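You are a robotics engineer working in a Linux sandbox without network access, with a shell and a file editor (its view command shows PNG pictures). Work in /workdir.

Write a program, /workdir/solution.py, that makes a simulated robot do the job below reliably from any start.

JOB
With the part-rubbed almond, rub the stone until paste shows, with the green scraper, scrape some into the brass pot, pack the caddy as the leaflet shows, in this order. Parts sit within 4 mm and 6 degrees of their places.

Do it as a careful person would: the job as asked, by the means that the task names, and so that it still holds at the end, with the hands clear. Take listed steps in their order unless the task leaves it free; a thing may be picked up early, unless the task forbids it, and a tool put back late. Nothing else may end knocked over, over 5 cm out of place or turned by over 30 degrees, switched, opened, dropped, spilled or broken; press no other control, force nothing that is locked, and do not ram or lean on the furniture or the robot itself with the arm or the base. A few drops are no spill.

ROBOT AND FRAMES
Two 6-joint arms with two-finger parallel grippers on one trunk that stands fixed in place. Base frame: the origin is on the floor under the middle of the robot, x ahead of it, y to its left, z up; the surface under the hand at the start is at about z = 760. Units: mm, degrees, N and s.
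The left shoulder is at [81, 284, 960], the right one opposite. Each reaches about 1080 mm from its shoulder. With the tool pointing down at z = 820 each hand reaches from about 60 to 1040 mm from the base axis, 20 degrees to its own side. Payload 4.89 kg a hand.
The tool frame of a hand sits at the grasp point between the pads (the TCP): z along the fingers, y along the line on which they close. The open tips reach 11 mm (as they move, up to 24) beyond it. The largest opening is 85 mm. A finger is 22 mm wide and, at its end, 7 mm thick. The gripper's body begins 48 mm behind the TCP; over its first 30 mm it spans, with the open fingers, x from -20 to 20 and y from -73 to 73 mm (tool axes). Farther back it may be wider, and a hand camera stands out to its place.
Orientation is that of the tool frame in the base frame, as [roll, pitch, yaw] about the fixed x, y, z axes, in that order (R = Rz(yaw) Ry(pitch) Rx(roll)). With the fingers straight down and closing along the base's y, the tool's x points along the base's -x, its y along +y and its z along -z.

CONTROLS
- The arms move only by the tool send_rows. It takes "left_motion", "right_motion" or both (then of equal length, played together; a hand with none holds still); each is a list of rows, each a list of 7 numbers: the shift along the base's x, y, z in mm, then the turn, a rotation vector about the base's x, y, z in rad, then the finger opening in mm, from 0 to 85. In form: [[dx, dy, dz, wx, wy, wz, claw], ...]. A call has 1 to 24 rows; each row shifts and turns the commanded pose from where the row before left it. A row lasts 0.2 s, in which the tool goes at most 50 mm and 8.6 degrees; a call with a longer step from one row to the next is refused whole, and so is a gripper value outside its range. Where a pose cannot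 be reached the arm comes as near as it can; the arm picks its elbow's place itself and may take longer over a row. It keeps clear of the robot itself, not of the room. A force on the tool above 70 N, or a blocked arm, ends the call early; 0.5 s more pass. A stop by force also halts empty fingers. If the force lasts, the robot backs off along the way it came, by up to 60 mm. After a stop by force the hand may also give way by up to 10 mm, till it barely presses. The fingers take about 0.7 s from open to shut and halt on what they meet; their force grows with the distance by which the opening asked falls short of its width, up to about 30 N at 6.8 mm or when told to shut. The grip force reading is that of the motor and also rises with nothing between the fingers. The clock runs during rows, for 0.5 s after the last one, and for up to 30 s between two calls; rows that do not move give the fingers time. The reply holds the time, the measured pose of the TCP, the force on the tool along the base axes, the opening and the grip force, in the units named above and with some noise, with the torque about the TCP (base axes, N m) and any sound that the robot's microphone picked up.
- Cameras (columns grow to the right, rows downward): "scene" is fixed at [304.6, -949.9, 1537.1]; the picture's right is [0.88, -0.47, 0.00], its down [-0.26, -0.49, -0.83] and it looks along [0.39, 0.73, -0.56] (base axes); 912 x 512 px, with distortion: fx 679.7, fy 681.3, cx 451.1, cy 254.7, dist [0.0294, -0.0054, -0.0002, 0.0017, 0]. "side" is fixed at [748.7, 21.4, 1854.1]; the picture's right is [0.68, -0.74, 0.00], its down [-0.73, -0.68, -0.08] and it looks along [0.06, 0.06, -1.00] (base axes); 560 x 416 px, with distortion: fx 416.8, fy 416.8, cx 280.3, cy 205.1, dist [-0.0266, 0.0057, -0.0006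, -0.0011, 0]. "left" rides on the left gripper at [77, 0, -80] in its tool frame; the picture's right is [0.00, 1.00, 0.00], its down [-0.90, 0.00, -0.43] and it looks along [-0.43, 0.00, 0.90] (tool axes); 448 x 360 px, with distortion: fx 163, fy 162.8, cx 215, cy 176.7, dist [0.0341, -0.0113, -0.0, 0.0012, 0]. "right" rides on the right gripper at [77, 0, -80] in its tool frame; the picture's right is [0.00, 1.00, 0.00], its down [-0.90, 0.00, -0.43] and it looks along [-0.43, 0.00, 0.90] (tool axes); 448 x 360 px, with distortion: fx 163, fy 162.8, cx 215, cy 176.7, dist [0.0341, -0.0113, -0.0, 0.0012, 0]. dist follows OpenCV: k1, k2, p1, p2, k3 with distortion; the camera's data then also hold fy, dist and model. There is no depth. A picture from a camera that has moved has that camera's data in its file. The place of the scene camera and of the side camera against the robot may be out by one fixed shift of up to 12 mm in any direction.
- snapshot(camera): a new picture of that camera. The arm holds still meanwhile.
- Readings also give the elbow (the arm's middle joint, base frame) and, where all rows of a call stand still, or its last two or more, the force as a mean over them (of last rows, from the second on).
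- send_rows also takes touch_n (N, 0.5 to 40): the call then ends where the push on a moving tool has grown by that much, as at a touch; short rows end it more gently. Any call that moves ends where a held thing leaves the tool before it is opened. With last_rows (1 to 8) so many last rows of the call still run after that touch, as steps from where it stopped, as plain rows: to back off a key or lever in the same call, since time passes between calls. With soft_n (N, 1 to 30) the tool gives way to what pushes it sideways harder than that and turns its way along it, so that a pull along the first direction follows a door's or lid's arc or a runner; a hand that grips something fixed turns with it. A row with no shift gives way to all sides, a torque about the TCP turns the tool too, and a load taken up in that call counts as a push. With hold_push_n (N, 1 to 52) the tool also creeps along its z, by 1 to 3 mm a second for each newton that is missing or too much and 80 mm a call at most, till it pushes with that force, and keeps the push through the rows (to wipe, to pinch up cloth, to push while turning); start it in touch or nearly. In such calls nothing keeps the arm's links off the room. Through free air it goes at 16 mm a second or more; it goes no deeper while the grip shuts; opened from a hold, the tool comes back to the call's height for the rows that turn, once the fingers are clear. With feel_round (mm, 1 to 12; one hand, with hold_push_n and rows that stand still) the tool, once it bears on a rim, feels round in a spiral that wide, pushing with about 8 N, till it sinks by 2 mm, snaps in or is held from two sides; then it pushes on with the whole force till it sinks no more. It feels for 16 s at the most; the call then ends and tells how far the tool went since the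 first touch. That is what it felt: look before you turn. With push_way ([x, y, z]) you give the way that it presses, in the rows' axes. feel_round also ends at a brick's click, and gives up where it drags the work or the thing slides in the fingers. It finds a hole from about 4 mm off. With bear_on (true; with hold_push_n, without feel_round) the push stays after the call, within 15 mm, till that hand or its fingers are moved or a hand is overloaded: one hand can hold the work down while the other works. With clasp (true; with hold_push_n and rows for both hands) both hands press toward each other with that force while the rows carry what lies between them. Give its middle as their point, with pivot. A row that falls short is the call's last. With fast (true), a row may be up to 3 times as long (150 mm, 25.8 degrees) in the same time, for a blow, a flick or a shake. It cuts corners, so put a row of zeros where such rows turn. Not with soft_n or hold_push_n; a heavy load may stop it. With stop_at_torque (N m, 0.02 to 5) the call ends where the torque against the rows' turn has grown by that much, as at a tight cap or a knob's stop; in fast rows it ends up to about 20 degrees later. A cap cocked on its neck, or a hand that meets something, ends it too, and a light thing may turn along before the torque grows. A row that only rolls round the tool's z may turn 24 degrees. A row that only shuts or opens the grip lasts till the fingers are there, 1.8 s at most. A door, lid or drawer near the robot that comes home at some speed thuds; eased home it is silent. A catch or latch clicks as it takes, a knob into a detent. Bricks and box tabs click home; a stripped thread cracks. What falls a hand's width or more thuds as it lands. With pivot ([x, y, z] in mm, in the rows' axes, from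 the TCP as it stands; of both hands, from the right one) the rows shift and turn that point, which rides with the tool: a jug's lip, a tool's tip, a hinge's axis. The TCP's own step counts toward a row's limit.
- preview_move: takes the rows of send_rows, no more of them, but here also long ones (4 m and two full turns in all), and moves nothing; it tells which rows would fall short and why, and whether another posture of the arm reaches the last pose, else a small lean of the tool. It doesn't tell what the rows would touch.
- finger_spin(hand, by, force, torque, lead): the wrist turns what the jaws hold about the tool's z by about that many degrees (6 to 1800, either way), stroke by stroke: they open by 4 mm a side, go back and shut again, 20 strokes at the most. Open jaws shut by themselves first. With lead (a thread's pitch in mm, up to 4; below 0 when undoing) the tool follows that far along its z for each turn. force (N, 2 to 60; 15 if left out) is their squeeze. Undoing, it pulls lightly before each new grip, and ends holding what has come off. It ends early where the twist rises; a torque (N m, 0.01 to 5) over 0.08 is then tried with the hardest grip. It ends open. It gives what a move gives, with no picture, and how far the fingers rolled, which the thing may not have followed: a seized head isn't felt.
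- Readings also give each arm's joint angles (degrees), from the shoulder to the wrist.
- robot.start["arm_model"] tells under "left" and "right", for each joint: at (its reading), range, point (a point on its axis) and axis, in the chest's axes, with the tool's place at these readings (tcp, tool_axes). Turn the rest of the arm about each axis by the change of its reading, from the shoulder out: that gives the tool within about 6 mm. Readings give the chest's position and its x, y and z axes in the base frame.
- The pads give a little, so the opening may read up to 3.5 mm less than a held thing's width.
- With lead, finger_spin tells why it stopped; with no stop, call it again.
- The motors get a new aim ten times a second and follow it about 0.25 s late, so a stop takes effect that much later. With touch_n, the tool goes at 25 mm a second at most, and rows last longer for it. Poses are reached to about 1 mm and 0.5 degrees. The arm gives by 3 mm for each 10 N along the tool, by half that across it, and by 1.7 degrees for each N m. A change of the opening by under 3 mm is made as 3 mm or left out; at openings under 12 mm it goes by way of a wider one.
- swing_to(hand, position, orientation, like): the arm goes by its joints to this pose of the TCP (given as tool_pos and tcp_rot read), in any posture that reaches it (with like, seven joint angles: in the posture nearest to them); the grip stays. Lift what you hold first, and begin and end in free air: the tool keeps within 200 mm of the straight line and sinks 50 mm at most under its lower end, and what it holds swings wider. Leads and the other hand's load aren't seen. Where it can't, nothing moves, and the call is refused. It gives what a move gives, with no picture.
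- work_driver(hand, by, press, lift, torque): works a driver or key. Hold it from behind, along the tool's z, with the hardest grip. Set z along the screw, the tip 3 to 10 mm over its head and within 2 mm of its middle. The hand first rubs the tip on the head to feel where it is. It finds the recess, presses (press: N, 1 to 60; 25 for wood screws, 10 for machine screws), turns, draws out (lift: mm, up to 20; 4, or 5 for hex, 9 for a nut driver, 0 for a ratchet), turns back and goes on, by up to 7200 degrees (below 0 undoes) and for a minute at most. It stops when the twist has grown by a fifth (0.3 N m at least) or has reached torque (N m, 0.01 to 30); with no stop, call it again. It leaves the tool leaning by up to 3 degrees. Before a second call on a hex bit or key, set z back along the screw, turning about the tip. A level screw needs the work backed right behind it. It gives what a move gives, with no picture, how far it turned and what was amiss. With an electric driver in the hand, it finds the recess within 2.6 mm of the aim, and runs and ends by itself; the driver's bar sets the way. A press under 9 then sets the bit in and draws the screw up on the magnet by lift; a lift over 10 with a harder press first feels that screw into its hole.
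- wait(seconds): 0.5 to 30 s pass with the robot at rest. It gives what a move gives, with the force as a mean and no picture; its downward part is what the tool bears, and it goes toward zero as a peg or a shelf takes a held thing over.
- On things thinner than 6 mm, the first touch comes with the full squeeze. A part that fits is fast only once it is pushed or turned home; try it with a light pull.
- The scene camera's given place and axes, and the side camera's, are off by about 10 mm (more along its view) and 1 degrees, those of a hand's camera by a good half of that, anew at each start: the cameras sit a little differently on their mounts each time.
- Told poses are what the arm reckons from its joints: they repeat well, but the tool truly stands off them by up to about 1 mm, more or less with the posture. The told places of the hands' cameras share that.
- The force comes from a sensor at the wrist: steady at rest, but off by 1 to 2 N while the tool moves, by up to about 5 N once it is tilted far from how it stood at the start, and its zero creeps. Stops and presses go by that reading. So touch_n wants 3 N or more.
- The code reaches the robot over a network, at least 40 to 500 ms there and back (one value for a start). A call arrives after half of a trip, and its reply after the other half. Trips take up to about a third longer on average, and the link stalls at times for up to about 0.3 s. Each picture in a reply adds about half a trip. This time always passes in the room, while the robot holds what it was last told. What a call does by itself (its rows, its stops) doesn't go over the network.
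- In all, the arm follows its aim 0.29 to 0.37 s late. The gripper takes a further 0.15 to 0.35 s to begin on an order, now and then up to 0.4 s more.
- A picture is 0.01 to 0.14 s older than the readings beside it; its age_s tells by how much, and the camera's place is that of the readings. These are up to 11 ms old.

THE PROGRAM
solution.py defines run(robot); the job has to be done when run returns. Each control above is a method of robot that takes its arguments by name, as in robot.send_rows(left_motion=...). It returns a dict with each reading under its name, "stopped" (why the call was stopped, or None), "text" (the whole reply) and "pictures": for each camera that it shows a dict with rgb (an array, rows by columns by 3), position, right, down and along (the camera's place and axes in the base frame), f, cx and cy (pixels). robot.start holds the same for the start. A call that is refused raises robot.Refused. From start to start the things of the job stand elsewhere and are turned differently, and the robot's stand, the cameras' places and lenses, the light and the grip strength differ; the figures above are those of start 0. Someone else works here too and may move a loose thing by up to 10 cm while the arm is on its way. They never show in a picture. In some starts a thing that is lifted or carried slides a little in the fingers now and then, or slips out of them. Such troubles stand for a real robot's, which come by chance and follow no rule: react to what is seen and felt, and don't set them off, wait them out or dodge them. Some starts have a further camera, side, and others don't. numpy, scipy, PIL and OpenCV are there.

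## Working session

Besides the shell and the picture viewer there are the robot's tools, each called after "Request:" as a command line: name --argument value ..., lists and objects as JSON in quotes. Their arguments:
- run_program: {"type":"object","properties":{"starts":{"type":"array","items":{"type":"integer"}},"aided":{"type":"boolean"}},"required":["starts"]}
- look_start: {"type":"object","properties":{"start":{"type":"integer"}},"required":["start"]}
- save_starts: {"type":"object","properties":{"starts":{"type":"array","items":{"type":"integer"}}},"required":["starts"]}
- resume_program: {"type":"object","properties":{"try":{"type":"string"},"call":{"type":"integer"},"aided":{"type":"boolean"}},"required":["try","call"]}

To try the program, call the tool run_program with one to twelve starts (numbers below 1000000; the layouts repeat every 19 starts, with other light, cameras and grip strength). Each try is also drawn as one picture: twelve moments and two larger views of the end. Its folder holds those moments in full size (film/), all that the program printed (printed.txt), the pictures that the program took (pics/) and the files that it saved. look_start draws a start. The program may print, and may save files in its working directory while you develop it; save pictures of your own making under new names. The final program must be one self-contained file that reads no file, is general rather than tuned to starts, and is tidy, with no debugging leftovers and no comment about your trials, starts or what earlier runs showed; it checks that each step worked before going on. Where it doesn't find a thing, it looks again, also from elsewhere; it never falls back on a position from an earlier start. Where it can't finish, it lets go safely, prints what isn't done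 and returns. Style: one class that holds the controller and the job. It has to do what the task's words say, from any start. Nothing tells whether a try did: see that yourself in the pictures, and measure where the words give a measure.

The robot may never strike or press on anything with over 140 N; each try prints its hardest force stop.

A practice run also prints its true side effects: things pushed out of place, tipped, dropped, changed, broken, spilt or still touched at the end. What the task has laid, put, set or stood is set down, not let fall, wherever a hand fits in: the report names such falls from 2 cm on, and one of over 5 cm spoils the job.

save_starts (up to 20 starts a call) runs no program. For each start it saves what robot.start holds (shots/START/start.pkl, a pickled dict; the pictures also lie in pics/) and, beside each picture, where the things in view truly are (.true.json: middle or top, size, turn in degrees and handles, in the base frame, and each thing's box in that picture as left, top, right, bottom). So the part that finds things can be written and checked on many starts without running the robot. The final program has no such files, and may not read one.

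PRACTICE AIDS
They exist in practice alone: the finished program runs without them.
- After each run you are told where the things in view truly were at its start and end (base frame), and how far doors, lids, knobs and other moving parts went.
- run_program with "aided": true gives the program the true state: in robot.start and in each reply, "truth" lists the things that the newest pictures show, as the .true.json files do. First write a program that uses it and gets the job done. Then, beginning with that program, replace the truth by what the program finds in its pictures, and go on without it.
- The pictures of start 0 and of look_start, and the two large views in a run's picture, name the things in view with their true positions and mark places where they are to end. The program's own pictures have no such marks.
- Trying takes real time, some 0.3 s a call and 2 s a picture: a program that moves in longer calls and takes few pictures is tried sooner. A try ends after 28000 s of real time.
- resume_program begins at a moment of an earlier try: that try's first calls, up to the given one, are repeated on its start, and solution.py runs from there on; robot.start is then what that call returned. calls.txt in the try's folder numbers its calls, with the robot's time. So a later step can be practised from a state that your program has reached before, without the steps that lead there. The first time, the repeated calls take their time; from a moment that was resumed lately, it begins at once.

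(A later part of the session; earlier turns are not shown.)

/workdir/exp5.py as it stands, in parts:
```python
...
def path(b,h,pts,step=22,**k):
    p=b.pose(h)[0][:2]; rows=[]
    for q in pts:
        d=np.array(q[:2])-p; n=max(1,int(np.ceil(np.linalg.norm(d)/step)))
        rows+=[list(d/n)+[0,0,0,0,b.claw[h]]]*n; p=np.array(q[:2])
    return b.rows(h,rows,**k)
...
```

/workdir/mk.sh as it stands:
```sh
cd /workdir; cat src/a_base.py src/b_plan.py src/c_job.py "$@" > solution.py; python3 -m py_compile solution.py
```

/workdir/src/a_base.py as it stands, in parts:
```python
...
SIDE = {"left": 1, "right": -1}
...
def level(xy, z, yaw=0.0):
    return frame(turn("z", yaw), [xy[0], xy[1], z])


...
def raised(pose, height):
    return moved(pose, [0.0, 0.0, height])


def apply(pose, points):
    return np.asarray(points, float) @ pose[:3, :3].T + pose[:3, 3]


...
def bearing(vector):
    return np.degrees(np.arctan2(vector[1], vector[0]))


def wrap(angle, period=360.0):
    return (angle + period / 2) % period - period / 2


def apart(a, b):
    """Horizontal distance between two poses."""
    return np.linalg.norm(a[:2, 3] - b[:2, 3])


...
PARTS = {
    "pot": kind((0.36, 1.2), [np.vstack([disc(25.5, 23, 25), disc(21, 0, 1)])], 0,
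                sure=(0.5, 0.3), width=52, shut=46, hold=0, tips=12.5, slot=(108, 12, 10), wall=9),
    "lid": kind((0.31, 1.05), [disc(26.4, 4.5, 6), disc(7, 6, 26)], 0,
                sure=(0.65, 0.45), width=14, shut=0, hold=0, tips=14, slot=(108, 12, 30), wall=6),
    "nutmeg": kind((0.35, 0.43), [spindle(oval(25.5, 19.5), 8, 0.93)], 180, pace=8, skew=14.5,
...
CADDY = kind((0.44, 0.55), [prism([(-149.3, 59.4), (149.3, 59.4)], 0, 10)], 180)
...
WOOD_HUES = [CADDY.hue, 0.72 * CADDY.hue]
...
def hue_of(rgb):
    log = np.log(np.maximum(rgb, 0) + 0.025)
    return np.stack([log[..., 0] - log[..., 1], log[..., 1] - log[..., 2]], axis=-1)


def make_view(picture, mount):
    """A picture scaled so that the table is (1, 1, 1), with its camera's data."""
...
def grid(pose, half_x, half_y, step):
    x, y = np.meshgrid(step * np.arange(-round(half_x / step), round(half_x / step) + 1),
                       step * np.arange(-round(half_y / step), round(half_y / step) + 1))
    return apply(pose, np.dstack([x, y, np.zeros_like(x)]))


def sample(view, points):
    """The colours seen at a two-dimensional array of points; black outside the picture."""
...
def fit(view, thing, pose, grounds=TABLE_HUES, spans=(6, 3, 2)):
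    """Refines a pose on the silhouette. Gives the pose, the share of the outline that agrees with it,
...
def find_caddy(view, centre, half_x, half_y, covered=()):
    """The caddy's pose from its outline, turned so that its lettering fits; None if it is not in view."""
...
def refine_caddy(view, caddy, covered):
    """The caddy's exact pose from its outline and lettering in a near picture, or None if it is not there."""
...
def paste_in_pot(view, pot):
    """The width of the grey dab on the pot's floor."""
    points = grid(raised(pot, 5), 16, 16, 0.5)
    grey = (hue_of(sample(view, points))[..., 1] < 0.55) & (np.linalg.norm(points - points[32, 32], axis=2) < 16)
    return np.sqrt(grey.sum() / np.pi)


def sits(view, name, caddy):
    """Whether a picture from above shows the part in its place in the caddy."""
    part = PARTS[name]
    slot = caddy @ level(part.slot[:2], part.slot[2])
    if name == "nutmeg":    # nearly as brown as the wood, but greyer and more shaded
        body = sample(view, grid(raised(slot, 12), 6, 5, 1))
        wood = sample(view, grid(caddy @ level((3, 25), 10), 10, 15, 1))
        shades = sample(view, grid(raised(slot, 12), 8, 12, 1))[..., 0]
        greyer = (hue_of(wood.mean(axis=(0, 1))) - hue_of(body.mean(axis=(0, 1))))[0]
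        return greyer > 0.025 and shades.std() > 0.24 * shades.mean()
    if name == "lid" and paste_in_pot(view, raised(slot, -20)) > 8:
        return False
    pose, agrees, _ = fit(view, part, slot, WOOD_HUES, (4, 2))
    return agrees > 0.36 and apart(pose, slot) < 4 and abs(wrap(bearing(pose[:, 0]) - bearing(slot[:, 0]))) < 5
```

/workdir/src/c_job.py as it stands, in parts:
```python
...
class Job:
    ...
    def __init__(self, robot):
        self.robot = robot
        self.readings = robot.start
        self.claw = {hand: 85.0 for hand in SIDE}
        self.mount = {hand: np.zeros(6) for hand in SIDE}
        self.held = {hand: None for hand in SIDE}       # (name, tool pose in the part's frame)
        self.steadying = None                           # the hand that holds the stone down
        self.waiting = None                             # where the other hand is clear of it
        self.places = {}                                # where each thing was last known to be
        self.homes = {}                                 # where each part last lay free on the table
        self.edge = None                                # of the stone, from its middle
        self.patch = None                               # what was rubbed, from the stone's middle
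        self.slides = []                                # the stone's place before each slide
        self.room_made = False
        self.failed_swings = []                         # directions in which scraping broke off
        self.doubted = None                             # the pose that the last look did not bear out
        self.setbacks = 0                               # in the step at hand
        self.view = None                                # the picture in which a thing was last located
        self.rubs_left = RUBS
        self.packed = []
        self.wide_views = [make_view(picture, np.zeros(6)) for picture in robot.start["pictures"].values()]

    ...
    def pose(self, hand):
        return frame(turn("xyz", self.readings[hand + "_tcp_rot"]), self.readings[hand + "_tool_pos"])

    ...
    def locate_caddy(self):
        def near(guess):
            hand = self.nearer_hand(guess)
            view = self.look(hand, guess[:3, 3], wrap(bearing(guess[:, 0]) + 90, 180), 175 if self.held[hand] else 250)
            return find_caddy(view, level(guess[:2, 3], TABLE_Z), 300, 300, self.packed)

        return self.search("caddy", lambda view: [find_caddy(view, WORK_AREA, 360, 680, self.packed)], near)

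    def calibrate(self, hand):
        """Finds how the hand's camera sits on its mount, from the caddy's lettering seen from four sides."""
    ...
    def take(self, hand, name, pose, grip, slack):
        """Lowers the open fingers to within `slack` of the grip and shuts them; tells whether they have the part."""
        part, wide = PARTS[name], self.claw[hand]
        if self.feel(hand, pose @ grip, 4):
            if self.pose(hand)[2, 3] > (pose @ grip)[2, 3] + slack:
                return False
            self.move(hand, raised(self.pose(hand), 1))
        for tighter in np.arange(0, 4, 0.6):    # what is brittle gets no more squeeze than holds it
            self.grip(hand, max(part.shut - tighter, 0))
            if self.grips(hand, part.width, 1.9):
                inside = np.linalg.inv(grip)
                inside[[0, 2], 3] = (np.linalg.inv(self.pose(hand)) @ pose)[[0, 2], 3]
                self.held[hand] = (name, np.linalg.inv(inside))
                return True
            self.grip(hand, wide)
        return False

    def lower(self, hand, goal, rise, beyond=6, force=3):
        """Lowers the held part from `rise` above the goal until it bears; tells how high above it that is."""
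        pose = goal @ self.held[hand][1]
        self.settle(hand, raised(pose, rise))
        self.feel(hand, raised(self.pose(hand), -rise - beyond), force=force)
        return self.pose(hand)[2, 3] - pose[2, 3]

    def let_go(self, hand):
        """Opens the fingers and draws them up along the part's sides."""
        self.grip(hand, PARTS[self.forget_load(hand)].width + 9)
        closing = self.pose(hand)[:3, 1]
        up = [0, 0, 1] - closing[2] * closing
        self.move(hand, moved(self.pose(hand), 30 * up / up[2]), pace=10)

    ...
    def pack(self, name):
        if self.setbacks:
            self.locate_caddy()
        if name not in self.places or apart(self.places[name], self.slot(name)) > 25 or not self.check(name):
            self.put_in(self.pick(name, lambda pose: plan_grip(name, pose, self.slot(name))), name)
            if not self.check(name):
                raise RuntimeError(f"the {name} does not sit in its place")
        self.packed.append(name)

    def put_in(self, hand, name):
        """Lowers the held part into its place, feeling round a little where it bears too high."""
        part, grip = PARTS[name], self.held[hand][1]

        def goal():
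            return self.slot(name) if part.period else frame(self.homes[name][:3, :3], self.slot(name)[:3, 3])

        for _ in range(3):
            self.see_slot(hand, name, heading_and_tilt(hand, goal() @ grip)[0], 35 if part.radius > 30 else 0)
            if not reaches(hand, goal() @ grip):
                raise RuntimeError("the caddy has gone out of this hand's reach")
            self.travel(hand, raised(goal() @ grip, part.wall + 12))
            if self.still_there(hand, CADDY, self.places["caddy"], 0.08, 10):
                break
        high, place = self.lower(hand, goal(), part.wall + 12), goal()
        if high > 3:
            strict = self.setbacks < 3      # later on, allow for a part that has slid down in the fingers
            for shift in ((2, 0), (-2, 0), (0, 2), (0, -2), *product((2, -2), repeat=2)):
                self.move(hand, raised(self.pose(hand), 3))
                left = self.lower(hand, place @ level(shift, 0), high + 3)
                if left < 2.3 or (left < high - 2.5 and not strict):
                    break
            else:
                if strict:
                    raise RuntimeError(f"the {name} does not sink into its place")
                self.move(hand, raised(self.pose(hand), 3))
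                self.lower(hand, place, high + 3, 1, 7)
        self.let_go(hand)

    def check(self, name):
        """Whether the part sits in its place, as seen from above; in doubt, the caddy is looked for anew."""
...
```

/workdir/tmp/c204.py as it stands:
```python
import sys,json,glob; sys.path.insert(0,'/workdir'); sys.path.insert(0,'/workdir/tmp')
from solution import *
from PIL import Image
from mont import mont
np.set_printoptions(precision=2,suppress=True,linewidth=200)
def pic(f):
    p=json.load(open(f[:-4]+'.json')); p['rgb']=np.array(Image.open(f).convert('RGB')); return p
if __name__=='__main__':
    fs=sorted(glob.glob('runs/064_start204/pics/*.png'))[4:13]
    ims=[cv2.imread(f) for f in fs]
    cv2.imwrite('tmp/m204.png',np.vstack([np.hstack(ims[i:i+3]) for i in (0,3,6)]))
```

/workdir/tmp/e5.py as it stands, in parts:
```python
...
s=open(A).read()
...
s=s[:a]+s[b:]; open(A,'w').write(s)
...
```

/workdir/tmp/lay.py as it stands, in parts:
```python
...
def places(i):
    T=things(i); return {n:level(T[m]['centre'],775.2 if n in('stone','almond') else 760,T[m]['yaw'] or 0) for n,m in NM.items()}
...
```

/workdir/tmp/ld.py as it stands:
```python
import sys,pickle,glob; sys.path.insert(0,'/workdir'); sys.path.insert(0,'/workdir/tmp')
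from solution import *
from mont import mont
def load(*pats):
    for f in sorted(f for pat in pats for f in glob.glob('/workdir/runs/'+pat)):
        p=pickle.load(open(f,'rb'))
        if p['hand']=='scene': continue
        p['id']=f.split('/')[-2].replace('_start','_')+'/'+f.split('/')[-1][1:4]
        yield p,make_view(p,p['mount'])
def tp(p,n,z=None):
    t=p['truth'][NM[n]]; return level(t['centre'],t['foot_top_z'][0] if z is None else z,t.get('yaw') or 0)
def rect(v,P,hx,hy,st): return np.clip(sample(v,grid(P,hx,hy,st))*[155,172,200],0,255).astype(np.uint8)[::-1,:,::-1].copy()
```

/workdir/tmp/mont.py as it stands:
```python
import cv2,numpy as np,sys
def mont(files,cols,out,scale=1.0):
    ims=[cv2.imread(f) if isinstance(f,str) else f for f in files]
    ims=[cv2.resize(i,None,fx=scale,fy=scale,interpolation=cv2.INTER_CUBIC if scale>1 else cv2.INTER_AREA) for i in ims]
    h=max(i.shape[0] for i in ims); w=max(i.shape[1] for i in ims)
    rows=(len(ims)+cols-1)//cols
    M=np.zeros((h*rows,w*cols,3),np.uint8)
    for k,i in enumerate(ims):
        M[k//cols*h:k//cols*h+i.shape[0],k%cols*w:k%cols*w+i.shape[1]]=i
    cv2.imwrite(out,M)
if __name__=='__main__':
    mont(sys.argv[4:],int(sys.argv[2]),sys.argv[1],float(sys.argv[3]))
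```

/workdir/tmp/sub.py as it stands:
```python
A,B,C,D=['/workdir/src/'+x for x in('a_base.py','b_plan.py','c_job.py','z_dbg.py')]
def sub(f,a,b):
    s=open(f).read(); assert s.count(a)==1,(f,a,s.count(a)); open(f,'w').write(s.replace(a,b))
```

```bash
cd /workdir; cat > tmp/q3.py <<'E'
from c204 import *
import os
class Fake(Job):
    def __init__(s,files):
        s.files=list(files); s.places={}; s.packed=[]; s.setbacks=0; s.mount={}
    def look(s,*a,**k): return make_view(pic(s.files.pop(0)),np.zeros(6))
def calib(run,hand='right'):
    fs=[f for f in sorted(glob.glob(run+'/pics/*.png')) if not os.path.basename(f).startswith('000')]
    v=make_view(pic(fs[0]),np.zeros(6))
    C=find_caddy(v,level(v.pose[:2,3],760),300,300)
    j=Fake([f for f in fs[1:] if hand in f][:4]); j.places['caddy']=C; j.calibrate(hand)
    return j.mount[hand],j.places['caddy']
if __name__=='__main__':
    m,C=calib('runs/101_start4014'); print(m,C[:3,3])
    ims=[]
    for n in (256,267,275,279,285,289,291):
        v=make_view(pic(f'runs/101_start4014/pics/{n}_right.png'),m)
        slot=C@level((108,12),30)
        p,a,l=fit(v,PARTS['lid'],slot,WOOD_HUES,(4,2))
        print(n,slot[:3,3],'dab',paste_in_pot(v,raised(slot,-20)),'agree',a,'apart',apart(p,slot),'larger',l)
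        pts=grid(raised(slot,-15),16,16,0.5); rgb=sample(v,pts); g=(hue_of(rgb)[...,1]<0.55)
        print('   grey px rgb pct',np.percentile(rgb[g],[10,50,90],axis=0).round(2).tolist(), np.percentile(hue_of(rgb)[g],[10,50,90],axis=0).round(2).tolist())
E
python3 tmp/q3.py
```

```text
[-1.92 -1.53  3.98 -0.14  0.61 -0.39] [ 627.86 -181.43  760.  ]
256 [586.52 -80.94 790.  ] dab 24.03606547302574 agree 0.8 apart 1.8062938653238931 larger -0.5179036309802018
   grey px rgb pct [[0.56, 0.49, 0.32], [0.78, 0.74, 0.58], [1.2, 1.14, 0.92]] [[0.05, 0.2], [0.06, 0.23], [0.16, 0.4]]
267 [586.52 -80.94 790.  ] dab 24.049304838101822 agree 0.8383838383838383 apart 1.665038412178484 larger -0.37565260437699016
   grey px rgb pct [[0.58, 0.51, 0.33], [0.79, 0.75, 0.59], [1.17, 1.11, 0.9]] [[0.04, 0.2], [0.06, 0.23], [0.15, 0.39]]
275 [586.52 -80.94 790.  ] dab 8.51907589177983 agree 0.72 apart 1.1508699170789305 larger 0.28376426016168516
   grey px rgb pct [[1.35, 1.11, 0.68], [1.55, 1.42, 0.86], [1.55, 1.44, 1.02]] [[0.07, 0.33], [0.09, 0.46], [0.19, 0.53]]
279 [586.52 -80.94 790.  ] dab 8.848967849484623 agree 0.74 apart 1.1668543781196474 larger 0.4120568365109955
   grey px rgb pct [[1.35, 1.13, 0.69], [1.54, 1.43, 0.89], [1.55, 1.44, 1.06]] [[0.07, 0.3], [0.08, 0.44], [0.18, 0.53]]
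285 [586.52 -80.94 790.  ] dab 8.51907589177983 agree 0.75 apart 1.2143481256952446 larger 0.48036178437505916
   grey px rgb pct [[1.46, 1.22, 0.74], [1.56, 1.44, 0.89], [1.58, 1.48, 1.07]] [[0.05, 0.31], [0.08, 0.45], [0.19, 0.53]]
289 [586.52 -80.94 790.  ] dab 9.40692023773423 agree 0.71 apart 1.1368934711784582 larger 0.44369940672063246
   grey px rgb pct [[1.35, 1.14, 0.69], [1.56, 1.44, 0.91], [1.59, 1.49, 1.13]] [[0.06, 0.27], [0.08, 0.42], [0.19, 0.52]]
291 [586.52 -80.94 790.  ] dab 8.272643200907131 agree 0.74 apart 1.141566649104479 larger 0.33208827577895855
   grey px rgb pct [[1.39, 1.16, 0.71], [1.54, 1.41, 0.86], [1.54, 1.43, 0.99]] [[0.07, 0.34], [0.08, 0.46], [0.18, 0.54]]
```

```bash
cd /workdir; nproc; cat > tmp/q4.py <<'E'
from q3 import *
import pickle
from multiprocessing import Pool
def one(run):
    out=[]
    try:
        M={h:calib(run,h) for h in SIDE}
    except Exception as e:
        return [(run,'err',str(e))]
    C=M['right'][1]
    fs=[f for f in sorted(glob.glob(run+'/pics/*.png')) if not os.path.basename(f).startswith('000') and 'scene' not in f][9:]
    for f in fs:
        pos=np.array(json.load(open(f[:-4]+'.json'))['position'])
        slot=C@level((108,12),30)
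        if np.linalg.norm(pos[:2]-slot[:2,3])<70 and 915<pos[2]<945:
            v=make_view(pic(f),M['left' if 'left' in f else 'right'][0])
            c=refine_caddy(v,C,['pot'])
            if c is None: continue
            slot=c@level((108,12),30)
            p,a,l=fit(v,PARTS['lid'],slot,WOOD_HUES,(4,2))
            if a<0.2: continue
            out.append((f,sample(v,grid(raised(slot,-15),32,32,0.5)),a,apart(p,slot),l,np.linalg.norm(pos[:2]-slot[:2,3])))
    return out
if __name__=='__main__':
    runs=[r for r in sorted(glob.glob('runs/*_start*')) if int(r[5:8])>=55 and len(glob.glob(r+'/pics/*.png'))>40]
    print(len(runs))
    with Pool(4) as P: R=sum(P.map(one,runs),[])
    print([r for r in R if isinstance(r[1],str)][:8], sum(isinstance(r[1],str) for r in R))
    R=[r for r in R if not isinstance(r[1],str)]
    pickle.dump(R,open('tmp/q4.pkl','wb')); print(len(R))
E
time python3 tmp/q4.py
```

```text
2
142
[('runs/077_start128', 'err', "the caddy's lettering does not agree between the pictures")] 1
462
real	1m19.130s
user	2m32.169s
sys	0m2.077s
```

```bash
cd /workdir; cat > tmp/q5.py <<'E'
from c204 import *
import pickle
R=pickle.load(open('tmp/q4.pkl','rb'))
rad=np.linalg.norm(grid(np.eye(4),32,32,0.5),axis=2)
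def dab(rgb,h=0.55,top=9):
    return np.sqrt(((hue_of(rgb)[...,1]<h)&(rad<16)&(rgb[...,0]<top)).sum()/np.pi)
R.sort(key=lambda r:dab(r[1]))
print(np.array([dab(r[1]) for r in R]).round(1))
sel=[r for r in R if 2<dab(r[1])<20]
ims=[]
for r in sel:
    im=np.clip(r[1]*[155,172,200],0,255).astype(np.uint8)[::-1,:,::-1].copy()
    cv2.putText(im,r[0][5:].replace('_start','_').split('/')[0],(0,9),0,0.35,(255,255,255),1)
    cv2.putText(im,'%.0f %.0f %.0f'%(dab(r[1]),dab(r[1],0.55,1.25),dab(r[1],0.4)),(0,126),0,0.4,(0,255,0),1)
    ims.append(im)
print(len(ims)); mont(ims,12,'tmp/q5.png',1.2)
E
python3 tmp/q5.py
```

```text
[ 0.   0.   0.   0.   0.   0.   0.   0.   0.   0.   0.   0.   0.   0.   0.   0.   0.   0.   0.   0.   0.   0.   0.   0.   0.   0.   0.   0.   0.   0.   0.   0.   0.   0.   0.   0.   0.   0.   0.
  0.   0.   0.   0.   0.   0.   0.   0.   0.   0.   0.   0.   0.   0.   0.   0.   0.   0.   0.   0.   0.   0.   0.   0.   0.   0.   0.   0.   0.   0.   0.   0.   0.   0.   0.   0.   0.   0.   0.
  0.   0.   0.   0.   0.6  0.6  0.6  0.6  0.8  1.   1.1  1.1  1.1  1.1  1.1  1.1  1.3  1.3  1.3  1.4  1.4  1.4  1.4  1.4  1.5  1.6  1.6  1.7  1.8  1.8  1.8  1.8  2.   2.   2.   2.1  2.1  2.2  2.3
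  2.3  2.4  2.4  2.4  2.5  2.5  2.5  2.5  2.6  2.6  2.6  2.6  2.7  2.7  2.8  2.8  2.8  2.8  2.8  2.9  3.   3.   3.1  3.1  3.1  3.1  3.2  3.2  3.2  3.2  3.3  3.3  3.4  3.5  3.5  3.5  3.5  3.5  3.6
  3.6  3.7  3.7  3.7  3.8  3.8  3.9  3.9  3.9  3.9  4.   4.   4.   4.   4.   4.1  4.1  4.1  4.1  4.1  4.2  4.2  4.2  4.3  4.3  4.3  4.4  4.5  4.5  4.5  4.5  4.6  4.6  4.7  4.7  4.8  4.8  4.8  4.8
  4.9  4.9  5.1  5.4  5.6  5.6  5.8  5.9  6.9  7.   7.2  7.4  7.5  7.9  8.1  8.1  8.3  8.4  8.4  8.5  8.6  8.6  8.6  8.6  8.6  8.6  8.6  8.7  8.7  8.8  8.8  8.9  8.9  8.9  9.   9.   9.   9.   9.1
  9.1  9.1  9.1  9.2  9.5  9.5 17.3 17.6 18.1 18.2 18.9 18.9 19.  19.  19.1 19.1 19.2 19.2 19.3 19.6 20.1 20.1 20.2 20.2 20.3 20.4 20.4 20.5 20.6 20.6 20.6 20.8 20.8 20.8 20.9 20.9 21.  21.1 21.2
 21.2 21.2 21.3 21.3 21.4 21.4 21.4 21.4 21.4 21.5 21.5 21.6 21.6 21.6 21.6 21.6 21.7 21.7 21.8 21.8 21.8 21.8 21.8 21.8 21.9 21.9 21.9 21.9 21.9 21.9 22.  22.  22.  22.  22.  22.  22.  22.1 22.1
 22.2 22.2 22.2 22.2 22.4 22.4 22.4 22.5 22.6 22.6 22.6 22.6 22.7 22.7 22.7 22.7 22.7 22.7 22.7 22.7 22.8 22.9 22.9 23.  23.  23.1 23.1 23.1 23.1 23.2 23.2 23.2 23.3 23.4 23.4 23.4 23.4 23.5 23.5
 23.5 23.5 23.5 23.5 23.5 23.6 23.6 23.6 23.6 23.6 23.6 23.6 23.6 23.7 23.7 23.7 23.7 23.7 23.8 23.8 23.8 23.9 23.9 23.9 24.  24.  24.  24.1 24.1 24.1 24.1 24.2 24.2 24.2 24.2 24.2 24.3 24.3 24.3
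 24.3 24.3 24.4 24.4 24.4 24.4 24.4 24.4 24.4 24.4 24.4 24.4 24.4 24.4 24.5 24.5 24.5 24.5 24.5 24.5 24.5 24.5 24.6 24.6 24.6 24.6 24.6 24.7 24.7 24.7 24.7 24.7 24.7 24.8 24.8 24.8 25.  25.  25.
 25.  25.  25.  25.1 25.1 25.1 25.2 25.2 25.2 25.2 25.4 25.4 25.5 25.7 25.7 25.7 25.9 26.  26.  26.1 26.1 26.2 26.3 26.5 26.7 26.7 26.7 26.7 26.8 27.4 27.4 27.4 27.7]
144
```

View /workdir/tmp/q5.png

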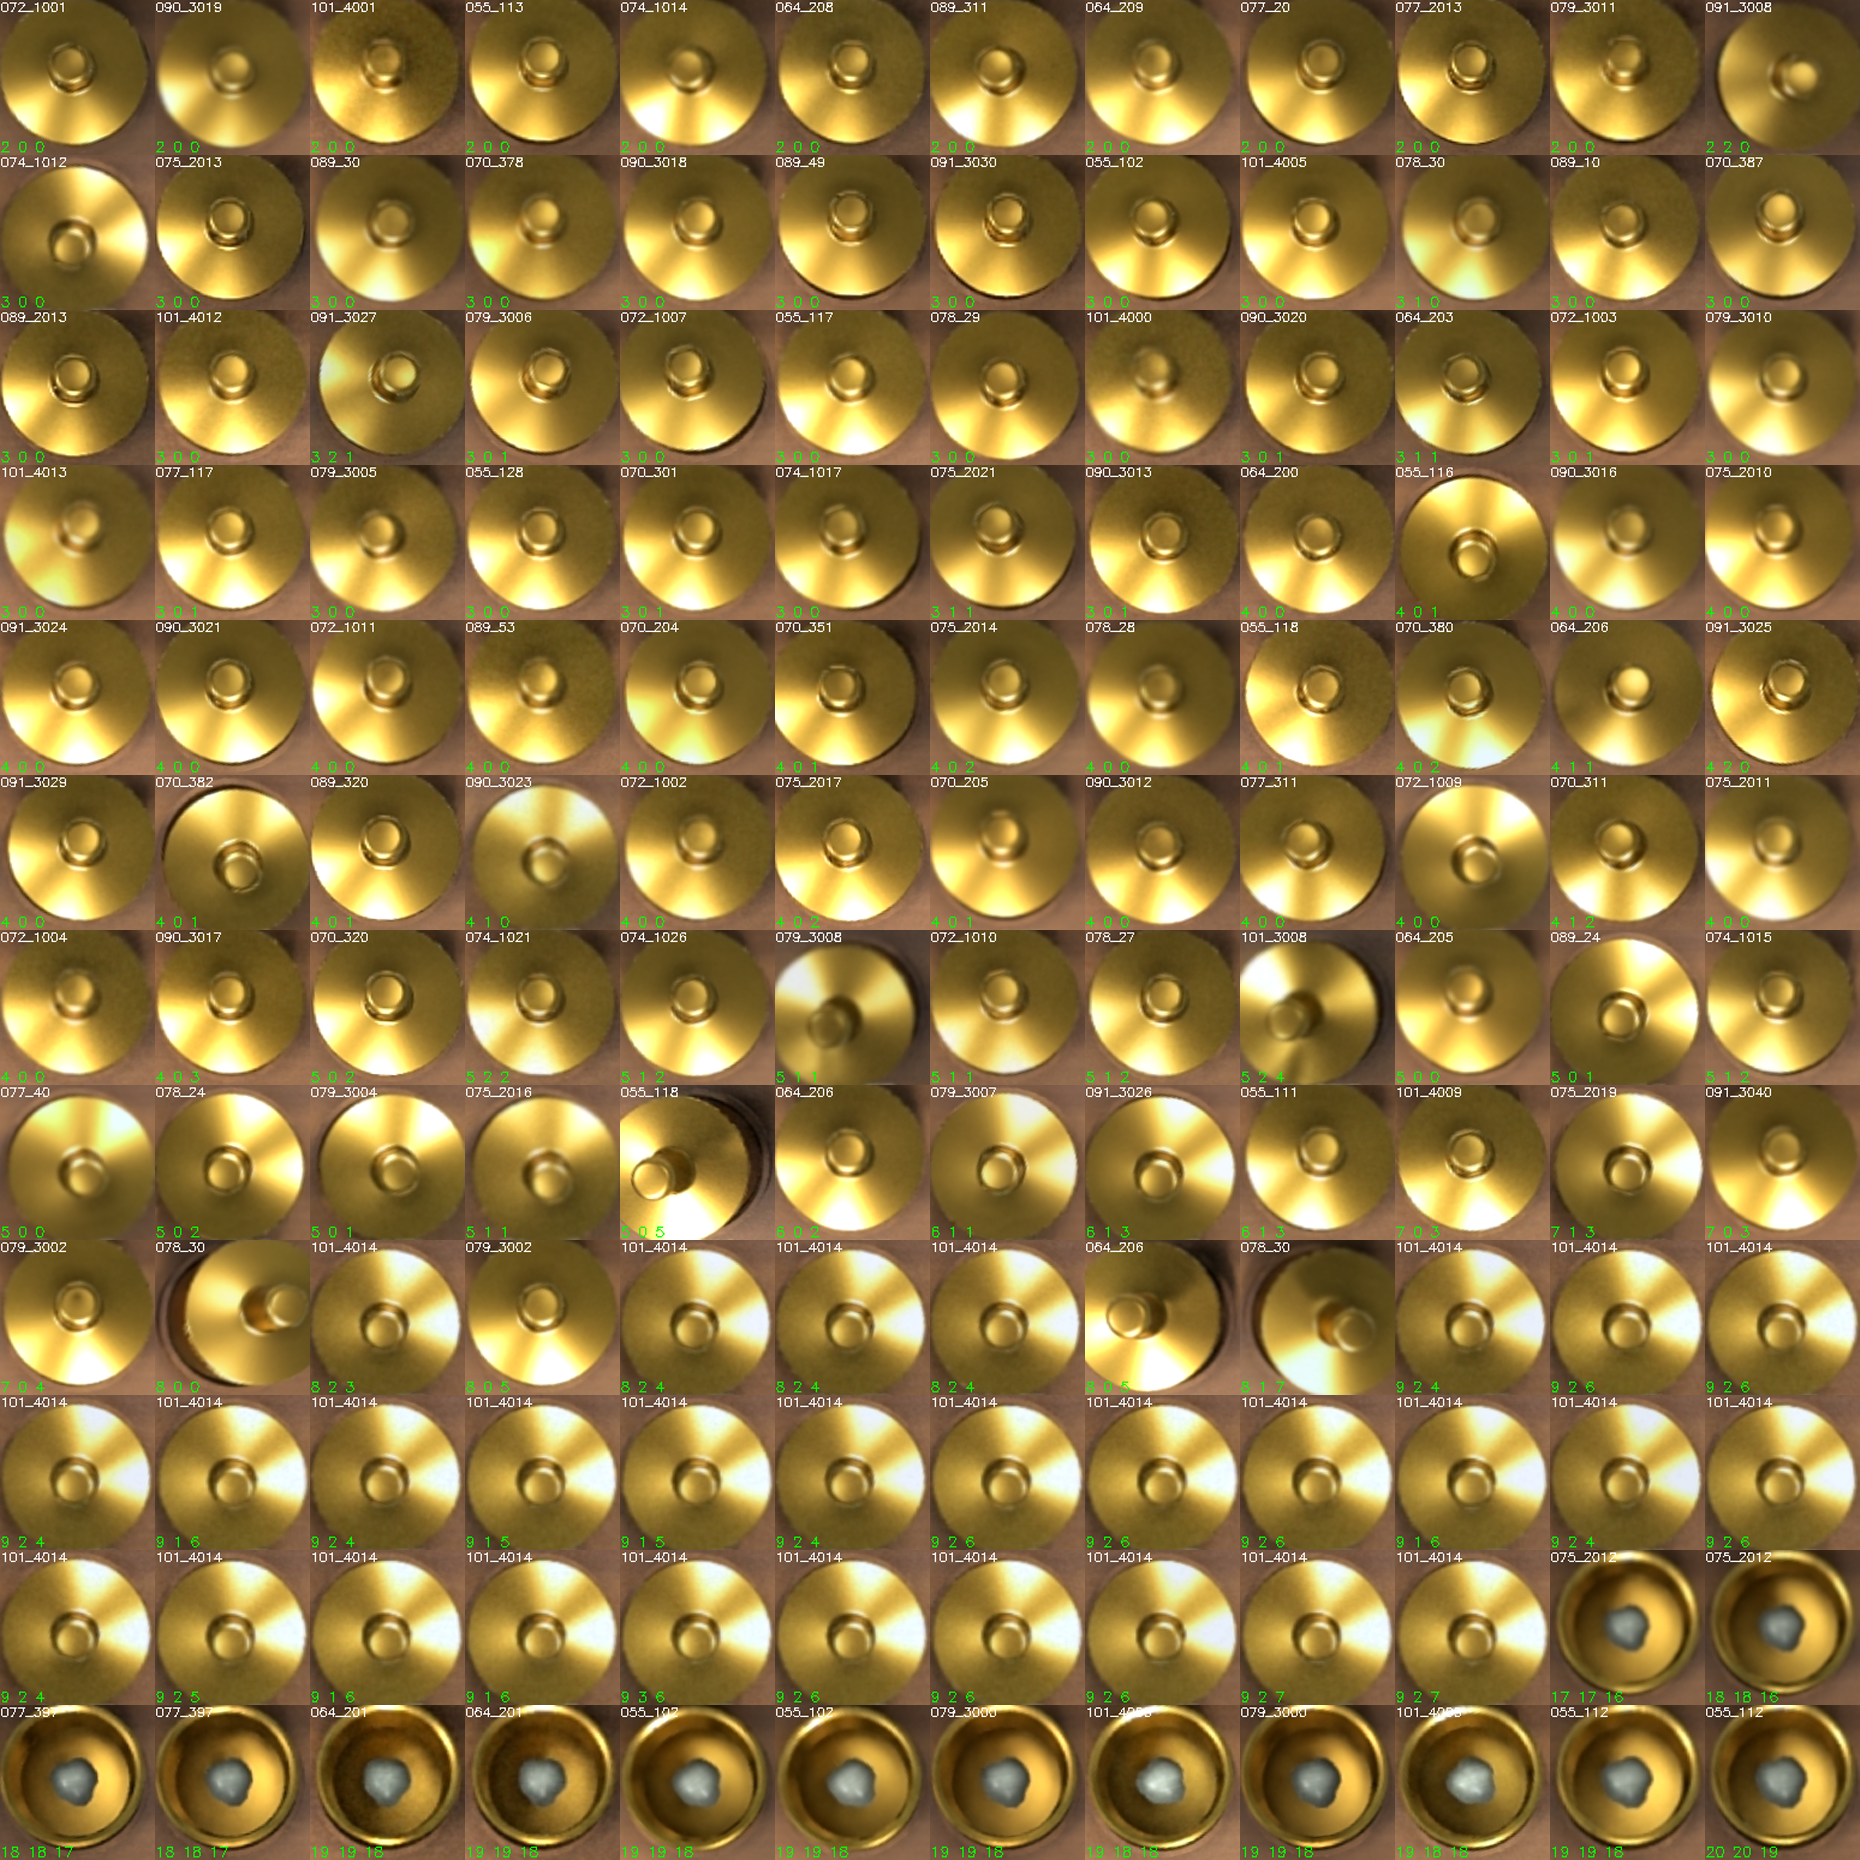

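```bash
cd /workdir; cat >> tmp/q5.py <<'E'
L=[r for r in R if dab(r[1])<12]; O=[r for r in R if dab(r[1])>=12]
for top in (0.9,1.0,1.1,1.15,1.2,1.25,1.3):
    l=np.array([dab(r[1],0.55,top) for r in L]); o=np.array([dab(r[1],0.55,top) for r in O]); o0=np.array([dab(r[1]) for r in O])
    print(top,'lid max',np.sort(l)[-3:],'open min',np.sort(o)[:3],'worst ratio',(o/o0).min().round(2),np.median(o/o0).round(2))
print('max red in lids', np.sort([r[1][...,0].max() for r in L if dab(r[1])>2])[:10])
E
python3 tmp/q5.py | tail -9
```

```text
144
0.9 lid max [0.   0.   0.56] open min [14.08 14.49 15.26] worst ratio 0.7 0.8
1.0 lid max [1.13 1.38 1.38] open min [15.29 15.61 16.46] worst ratio 0.75 0.86
1.1 lid max [1.38 1.49 1.6 ] open min [16.34 16.77 17.31] worst ratio 0.79 0.91
1.15 lid max [1.6 1.6 1.6] open min [16.81 17.31 17.31] worst ratio 0.82 0.94
1.2 lid max [1.69 1.78 2.11] open min [17.3  17.31 17.63] worst ratio 0.85 0.97
1.25 lid max [2.26 2.26 2.65] open min [17.31 17.63 17.69] worst ratio 0.87 0.99
1.3 lid max [2.82 2.88 2.88] open min [17.31 17.63 18.05] worst ratio 0.89 1.0
max red in lids [1.41 1.48 1.5  1.5  1.5  1.51 1.51 1.51 1.51 1.52]
```

```bash
cd /workdir; cat > tmp/q6.py <<'E'
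from q3 import *
import pickle
from multiprocessing import Pool
def one(run):
    out=[]
    try:
        M={h:calib(run,h) for h in SIDE}
    except Exception as e:
        return []
    if 'Done.' not in open(run+'/printed.txt').read(): return []
    C=M['right'][1]
    fs=[f for f in sorted(glob.glob(run+'/pics/*.png')) if not os.path.basename(f).startswith('000') and 'scene' not in f][9:]
    def V(f): return make_view(pic(f),M['left' if 'left' in f else 'right'][0])
    v=V(fs[-1]); c=refine_caddy(v,C,list(PARTS))
    if c is None or apart(c,C)>2: return [(run,'moved')]
    pos={f:np.array(json.load(open(f[:-4]+'.json'))['position']) for f in fs}
    for n,part in PARTS.items():
        slot=C@level(part.slot[:2],part.slot[2])
        cand=[f for f in fs if np.linalg.norm(pos[f][:2]-slot[:2,3])<22 and 923<pos[f][2]<927]
        if not cand: continue
        if n=='pot':
            cand=[f for f in cand if paste_in_pot(V(f),slot)>12][:1]
            if not cand: continue
        f=cand[-1]; v=V(f)
        if n=='nutmeg':
            body = sample(v, grid(raised(slot, 12), 6, 5, 1))
            wood = sample(v, grid(C @ level((3, 25), 10), 10, 15, 1))
            shades = sample(v, grid(raised(slot, 12), 8, 12, 1))[..., 0]
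            greyer = (hue_of(wood.mean(axis=(0, 1))) - hue_of(body.mean(axis=(0, 1))))[0]
            out.append((f,n,greyer,shades.std()/shades.mean(),0))
        else:
            p,a,l=fit(v,part,slot,WOOD_HUES,(4,2))
            out.append((f,n,a,apart(p,slot),abs(wrap(bearing(p[:,0])-bearing(slot[:,0])))))
    return out
if __name__=='__main__':
    runs=[r for r in sorted(glob.glob('runs/*_start*')) if int(r[5:8])>=55 and len(glob.glob(r+'/pics/*.png'))>40]
    with Pool(2) as P: R=sum(P.map(one,runs),[])
    print(sum(len(r)==2 for r in R),'moved')
    R=[r for r in R if len(r)>2]
    for n in PARTS:
        A=np.array([r[2:] for r in R if r[1]==n]); print(n,len(A))
        print('  a',np.sort(A[:,0])[:8].round(3),np.median(A[:,0]).round(2)); print('  b',np.sort(A[:,1])[:8] if n=='nutmeg' else np.sort(A[:,1])[-8:]); print('  c',np.sort(A[:,2])[-8:])
    pickle.dump(R,open('tmp/q6.pkl','wb'))
E
time python3 tmp/q6.py
```

```text
73 moved
pot 40
  a [0. 0. 0. 0. 0. 0. 0. 0.] 0.0
  b [0. 0. 0. 0. 0. 0. 0. 0.]
  c [0. 0. 0. 0. 0. 0. 0. 0.]
lid 40
  a [0.   0.58 0.59 0.6  0.61 0.62 0.62 0.64] 0.75
  b [1.23 1.27 1.29 1.42 1.99 2.27 2.27 2.34]
  c [0. 0. 0. 0. 0. 0. 0. 0.]
nutmeg 0Traceback (most recent call last):
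  File "/workdir/tmp/q6.py", line 42, in <module>
    print('  a',np.sort(A[:,0])[:8].round(3),np.median(A[:,0]).round(2)); print('  b',np.sort(A[:,1])[:8] if n=='nutmeg' else np.sort(A[:,1])[-8:]); print('  c',np.sort(A[:,2])[-8:])
                        ~^^^^^
IndexError: too many indices for array: array is 1-dimensional, but 2 were indexed

real	1m1.519s
user	1m58.538s
sys	0m1.466s
```

```bash
cd /workdir; python3 - <<'E'
s=open('tmp/q6.py').read()
s=s.replace("v=V(fs[-1]); c=refine_caddy(v,C,list(PARTS))\n    if c is None or apart(c,C)>2","v=V(fs[-1]); c,a,_=fit(v,CADDY,C,spans=(8,3,2))\n    if a<0.1 or apart(c,C)>4")
s=s.replace("<22 and 923<pos[f][2]<927","<30 and 915<pos[f][2]<935")
s=s.replace("paste_in_pot(V(f),slot)>12][:1]","12<paste_in_pot(V(f),slot)<29][:1]")
open('tmp/q6.py','w').write(s)
E
time python3 tmp/q6.py; ls runs/101_start4000/pics | tail -30; cat runs/101_start4000/pics/$(ls runs/101_start4000/pics | grep json | tail -1)
```

```text
8 moved
pot 106
  a [0. 0. 0. 0. 0. 0. 0. 0.] 0.0
  b [2.56 2.67 2.69 2.72 3.02 3.1  3.12 3.13]
  c [0. 0. 0. 0. 0. 0. 0. 0.]
lid 106
  a [0.71 0.72 0.72 0.73 0.73 0.73 0.74 0.74] 0.81
  b [1.84 1.86 2.25 2.34 2.38 2.39 2.7  3.09]
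  c [0. 0. 0. 0. 0. 0. 0. 0.]
nutmeg 104
  a [0.04 0.04 0.04 0.04 0.04 0.04 0.05 0.05] 0.06
  b [0.25 0.25 0.26 0.26 0.26 0.28 0.29 0.29]
  c [0. 0. 0. 0. 0. 0. 0. 0.]
turmeric 106
  a [0.   0.53 0.55 0.57 0.59 0.59 0.6  0.62] 0.7
  b [2.93 2.95 3.1  3.14 3.15 3.26 3.32 3.64]
  c [1.54 1.57 1.61 1.64 1.69 1.71 2.08 2.35]
sandalwood 106
  a [0.6  0.62 0.64 0.64 0.64 0.65 0.65 0.66] 0.78
  b [2.54 2.59 2.64 2.9  3.01 3.04 3.8  4.27]
  c [1.16 1.2  1.24 1.25 1.32 1.49 1.59 1.72]
scraper 103
  a [0.35 0.38 0.43 0.59 0.6  0.61 0.65 0.66] 0.81
  b [2.27 2.41 3.08 3.25 3.75 3.9  3.93 4.17]
  c [0.86 0.87 0.88 1.   1.19 1.19 1.32 1.44]
spatula 99
  a [0.   0.84 0.88 0.89 0.9  0.91 0.92 0.92] 0.96
  b [1.96 1.97 2.03 2.07 2.2  2.39 2.9  4.65]
  c [0.59 0.64 0.66 0.69 0.7  0.72 0.73 1.72]
363_left.json
363_left.png
369_left.json
369_left.png
371_left.json
371_left.png
377_left.json
377_left.png
379_left.json
379_left.png
381_left.json
381_left.png
386_left.json
386_left.png
389_left.json
389_left.png
397_left.json
397_left.png
400_right.json
400_right.png
402_right.json
402_right.png
406_right.json
406_right.png
413_right.json
413_right.png
415_right.json
415_right.png
422_right.json
422_right.png
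{"position": [674.4, -84.7, 935.1], "right": [-0.9355, 0.3534, -0.0008], "down": [0.3193, 0.8461, 0.4269], "along": [0.1516, 0.3991, -0.9043], "f": 163.0, "cx": 215.0, "cy": 176.7, "fy": 162.8, "dist": [0.0341, -0.0113, -0.0, 0.0012, 0], "model": "radial", "age_s": 0.122}
real	1m8.466s
user	2m11.373s
sys	0m2.144s
```

```bash
cd /workdir; cat > tmp/q7.py <<'E'
from q3 import *
import pickle
from multiprocessing import Pool
def one(run):
    out=[]
    try:
        M={h:calib(run,h) for h in SIDE}
    except Exception as e:
        return []
    if 'Done.' not in open(run+'/printed.txt').read(): return []
    C=M['right'][1]
    fs=[f for f in sorted(glob.glob(run+'/pics/*.png')) if not os.path.basename(f).startswith('000') and 'scene' not in f][9:]
    def V(f): return make_view(pic(f),M['left' if 'left' in f else 'right'][0])
    v=V(fs[-1]); c,a,_=fit(v,CADDY,C,spans=(8,3,2))
    if a<0.1 or apart(c,C)>4: return []
    pos={f:np.array(json.load(open(f[:-4]+'.json'))['position']) for f in fs}
    for n in ('nutmeg','pot'):
        part=PARTS[n]
        slot=C@level(part.slot[:2],part.slot[2])
        cand=[f for f in fs if np.linalg.norm(pos[f][:2]-slot[:2,3])<(68 if n=='nutmeg' else 30) and 915<pos[f][2]<945]
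        for f in cand:
            v=V(f); c=refine_caddy(v,C,list(PARTS))
            if c is None: continue
            slot=c@level(part.slot[:2],part.slot[2]); d=np.linalg.norm(pos[f][:2]-slot[:2,3])
            if n=='nutmeg':
                body = sample(v, grid(raised(slot, 12), 6, 5, 1))
                wood = sample(v, grid(c @ level((3, 25), 10), 10, 15, 1))
                shades = sample(v, grid(raised(slot, 12), 8, 12, 1))[..., 0]
                greyer = (hue_of(wood.mean(axis=(0, 1))) - hue_of(body.mean(axis=(0, 1))))
                out.append((f,n,d,greyer[0],shades.std()/shades.mean(),greyer[1],sample(v,grid(raised(slot,12),24,24,0.5))))
            else:
                p,a,l=fit(v,part,slot,WOOD_HUES,(4,2))
                out.append((f,n,d,a,apart(p,slot),paste_in_pot(v,slot),None))
    return out
if __name__=='__main__':
    runs=[r for r in sorted(glob.glob('runs/*_start*')) if int(r[5:8])>=55 and len(glob.glob(r+'/pics/*.png'))>40]
    with Pool(2) as P: R=sum(P.map(one,runs),[])
    pickle.dump(R,open('tmp/q7.pkl','wb'))
    A=np.array([r[2:6] for r in R if r[1]=='pot' and r[5]>12 and r[3]>0.05]); print('pot',len(A),np.sort(A[:,1])[:10],np.sort(A[:,2])[-10:])
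    A=np.array([r[2:6] for r in R if r[1]=='nutmeg'])
    im=np.full((600,900,3),255,np.uint8)
    X=lambda g:int(300+g*5000); Y=lambda s:int(590-s*1100)
    cv2.line(im,(X(0.025),0),(X(0.025),600),(0,0,0)); cv2.line(im,(0,Y(0.24)),(900,Y(0.24)),(0,0,0))
    for g in np.arange(-0.04,0.12,0.02): cv2.putText(im,'%.2f'%g,(X(g),595),0,0.4,(0,0,0))
    for s in np.arange(0.1,0.55,0.1): cv2.putText(im,'%.1f'%s,(0,Y(s)),0,0.4,(0,0,0))
    for d,g,s,_ in A: cv2.circle(im,(X(g),Y(s)),3,(255,0,0) if d<30 else (0,0,255),1)
    cv2.imwrite('tmp/q7.png',im)
E
time python3 tmp/q7.py
```

```text
pot 213 [0.38 0.41 0.42 0.42 0.43 0.43 0.43 0.44 0.45 0.45] [2.86 2.88 3.02 3.04 3.06 3.06 3.1  3.14 3.14 3.32]
real	1m12.308s
user	2m18.447s
sys	0m1.582s
```

View /workdir/tmp/q7.png

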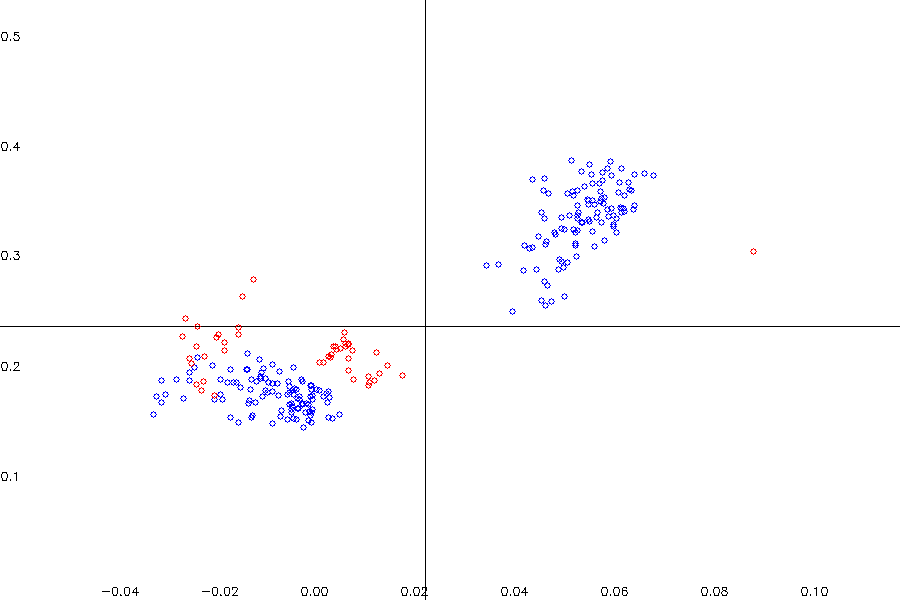

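```bash
cd /workdir/tmp; cat > e102.py <<'E'
from sub import *
sub(A,'''    """The width of the grey dab on the pot's floor."""
    points = grid(raised(pot, 5), 16, 16, 0.5)
    grey = (hue_of(sample(view, points))[..., 1] < 0.55) & (np.linalg.norm(points - points[32, 32], axis=2) < 16)
''','''    """The width of the grey dab on the pot's floor; glare on brass is as pale, but brighter."""
    points = grid(raised(pot, 5), 16, 16, 0.5)
    rgb = sample(view, points)
    grey = (hue_of(rgb)[..., 1] < 0.55) & (rgb[..., 0] < 1.22) & (np.linalg.norm(points - points[32, 32], axis=2) < 16)
''')
sub(A,"return greyer > 0.025 and shades.std() > 0.24 * shades.mean()","return 5 * greyer + shades.std() / shades.mean() > 0.36")
sub(C,'''        self.packed = []
''','''        self.sunk = None                                # the part that was just felt to sink into its place
        self.packed = []
''')
sub(C,"                self.held[hand] = (name, np.linalg.inv(inside))\n","                self.held[hand], self.sunk = (name, np.linalg.inv(inside)), None\n")
sub(C,'''                self.lower(hand, place, high + 3, 1, 7)
        self.let_go(hand)
''','''                self.lower(hand, place, high + 3, 1, 7)
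        self.sunk = name if self.pose(hand)[2, 3] < (place @ grip)[2, 3] + 3 else None
        self.let_go(hand)
''')
sub(C,'''        if self.setbacks:
            self.locate_caddy()
        if name not in self.places or apart(self.places[name], self.slot(name)) > 25 or not self.check(name):
''','''        if self.setbacks:
            self.locate_caddy()
        left_there = name in self.places and apart(self.places[name], self.slot(name)) < 25
        if left_there and self.sunk == name and self.setbacks > 2:
            print(f"The {name} was felt to sink into its place and shows nowhere else, so it is left there.")
        elif not left_there or not self.check(name):
''')
E
python3 e102.py; cd ..; sh mk.sh; cat > tmp/q8.py <<'E'
from ld import *
import collections
NM={'pot':'brass pot','lid':'pot lid','nutmeg':'nutmeg','turmeric':'turmeric root','sandalwood':'sandalwood stick','scraper':'green scraper','spatula':'face-pack spatula'}
res=collections.defaultdict(list)
for tag in ('check','see_slot'):
  for p,v in load('0[6-9]*/*_%s.pkl'%tag):
    rest=[n for n in PARTS if n not in p['packed']]
    if not rest: continue
    n=p['held'][0] if p['held'] else rest[0]
    C=p['places']['caddy']; part=PARTS[n]; slot=C@level(part.slot[:2],part.slot[2])
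    if np.linalg.norm(v.pose[:2,3]-slot[:2,3])>70: continue
    t=p['truth'][NM[n]]; there=np.linalg.norm(np.array(t['centre'][:2])-slot[:2,3])<4 and t['foot_top_z'][0]<slot[2,3]+2
    res[n,there].append((sits(v,n,C),fit(v,part,slot,WOOD_HUES,(4,2))[1],p['id']))
for k in sorted(res):
    r=res[k]; a=np.sort([x[1] for x in r]); print(k,len(r),'sits',sum(x[0] for x in r),'agree',(a[:4] if k[1] else a[-4:]).round(2),[x[2] for x in r if x[0]!=k[1]][:5])
E
python3 tmp/q8.py
```

```text
('lid', np.False_) 40 sits 24 agree [0.9  0.9  0.9  0.91] ['078_28/084', '077_117/054', '077_128/072', '077_20/052', '077_40/054']
('lid', np.True_) 33 sits 33 agree [0.73 0.73 0.73 0.74] []
('nutmeg', np.False_) 37 sits 1 agree [0.65 0.67 0.7  0.73] ['078_30/193']
('nutmeg', np.True_) 34 sits 34 agree [0.35 0.4  0.41 0.46] []
('pot', np.False_) 38 sits 1 agree [0.   0.   0.   0.54] ['078_28/046']
('pot', np.True_) 33 sits 33 agree [0.48 0.5  0.5  0.53] []
('sandalwood', np.False_) 42 sits 0 agree [0.31 0.34 0.35 0.83] []
('sandalwood', np.True_) 34 sits 34 agree [0.67 0.74 0.76 0.76] []
('scraper', np.False_) 42 sits 0 agree [0. 0. 0. 0.] []
('scraper', np.True_) 34 sits 34 agree [0.76 0.82 0.84 0.85] []
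('spatula', np.False_) 47 sits 0 agree [0.   0.87 0.87 0.87] []
('spatula', np.True_) 35 sits 34 agree [0.91 0.91 0.92 0.93] ['078_28/252']
('turmeric', np.False_) 41 sits 1 agree [0.   0.   0.   0.76] ['078_30/220']
('turmeric', np.True_) 33 sits 33 agree [0.55 0.59 0.59 0.59] []
```

```bash
cd /workdir; cat > tmp/q9.py <<'E'
from ld import *
NM={'pot':'brass pot','lid':'pot lid','nutmeg':'nutmeg','turmeric':'turmeric root','sandalwood':'sandalwood stick','scraper':'green scraper','spatula':'face-pack spatula'}
ims=[]
for pat,n in (('078_start30/v193*','nutmeg'),('078_start30/v220*','turmeric'),('078_start28/v046*','pot'),('078_start28/v252*','spatula'),('077_start117/v054*','lid')):
  for p,v in load(pat):
    C=p['places']['caddy']; part=PARTS[n]; slot=C@level(part.slot[:2],part.slot[2]); t=p['truth'][NM[n]]; c=p['truth']['teak caddy']
    S=level(c['centre'],760,c['yaw'])@level(part.slot[:2],part.slot[2])
    print(n,'vs believed slot',apply(np.linalg.inv(slot),t['centre']),'vs true',apply(np.linalg.inv(S),t['centre']),t['foot_top_z'],t['yaw']-c['yaw'])
    ims.append(rect(v,raised(slot,6),80,80,0.5))
mont(ims,5,'/workdir/tmp/q9.png')
E
python3 tmp/q9.py
```

```text
nutmeg vs believed slot [-1.28452612 -5.96475714  9.        ] vs true [-0.22106932 -6.37509135  9.        ] [770.0, 787.0] -1.0
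turmeric vs believed slot [-1.93175647  4.08369952  7.        ] vs true [-2.36290789 -2.08094074  7.        ] [767.0, 787.0] 0.0
pot vs believed slot [-3.21497888  2.91611329 13.        ] vs true [ 0.22788477  0.11300784 13.        ] [770.0, 796.0] -14.0
spatula vs believed slot [2.84558871 2.01015373 7.        ] vs true [ 6.69115289 -0.80172384  7.        ] [770.0, 784.0] 0.0
lid vs believed slot [-15.58914845  56.47700957  29.        ] vs true [-15.20923107  56.21930227  29.        ] [806.0, 832.0] 21.0
```

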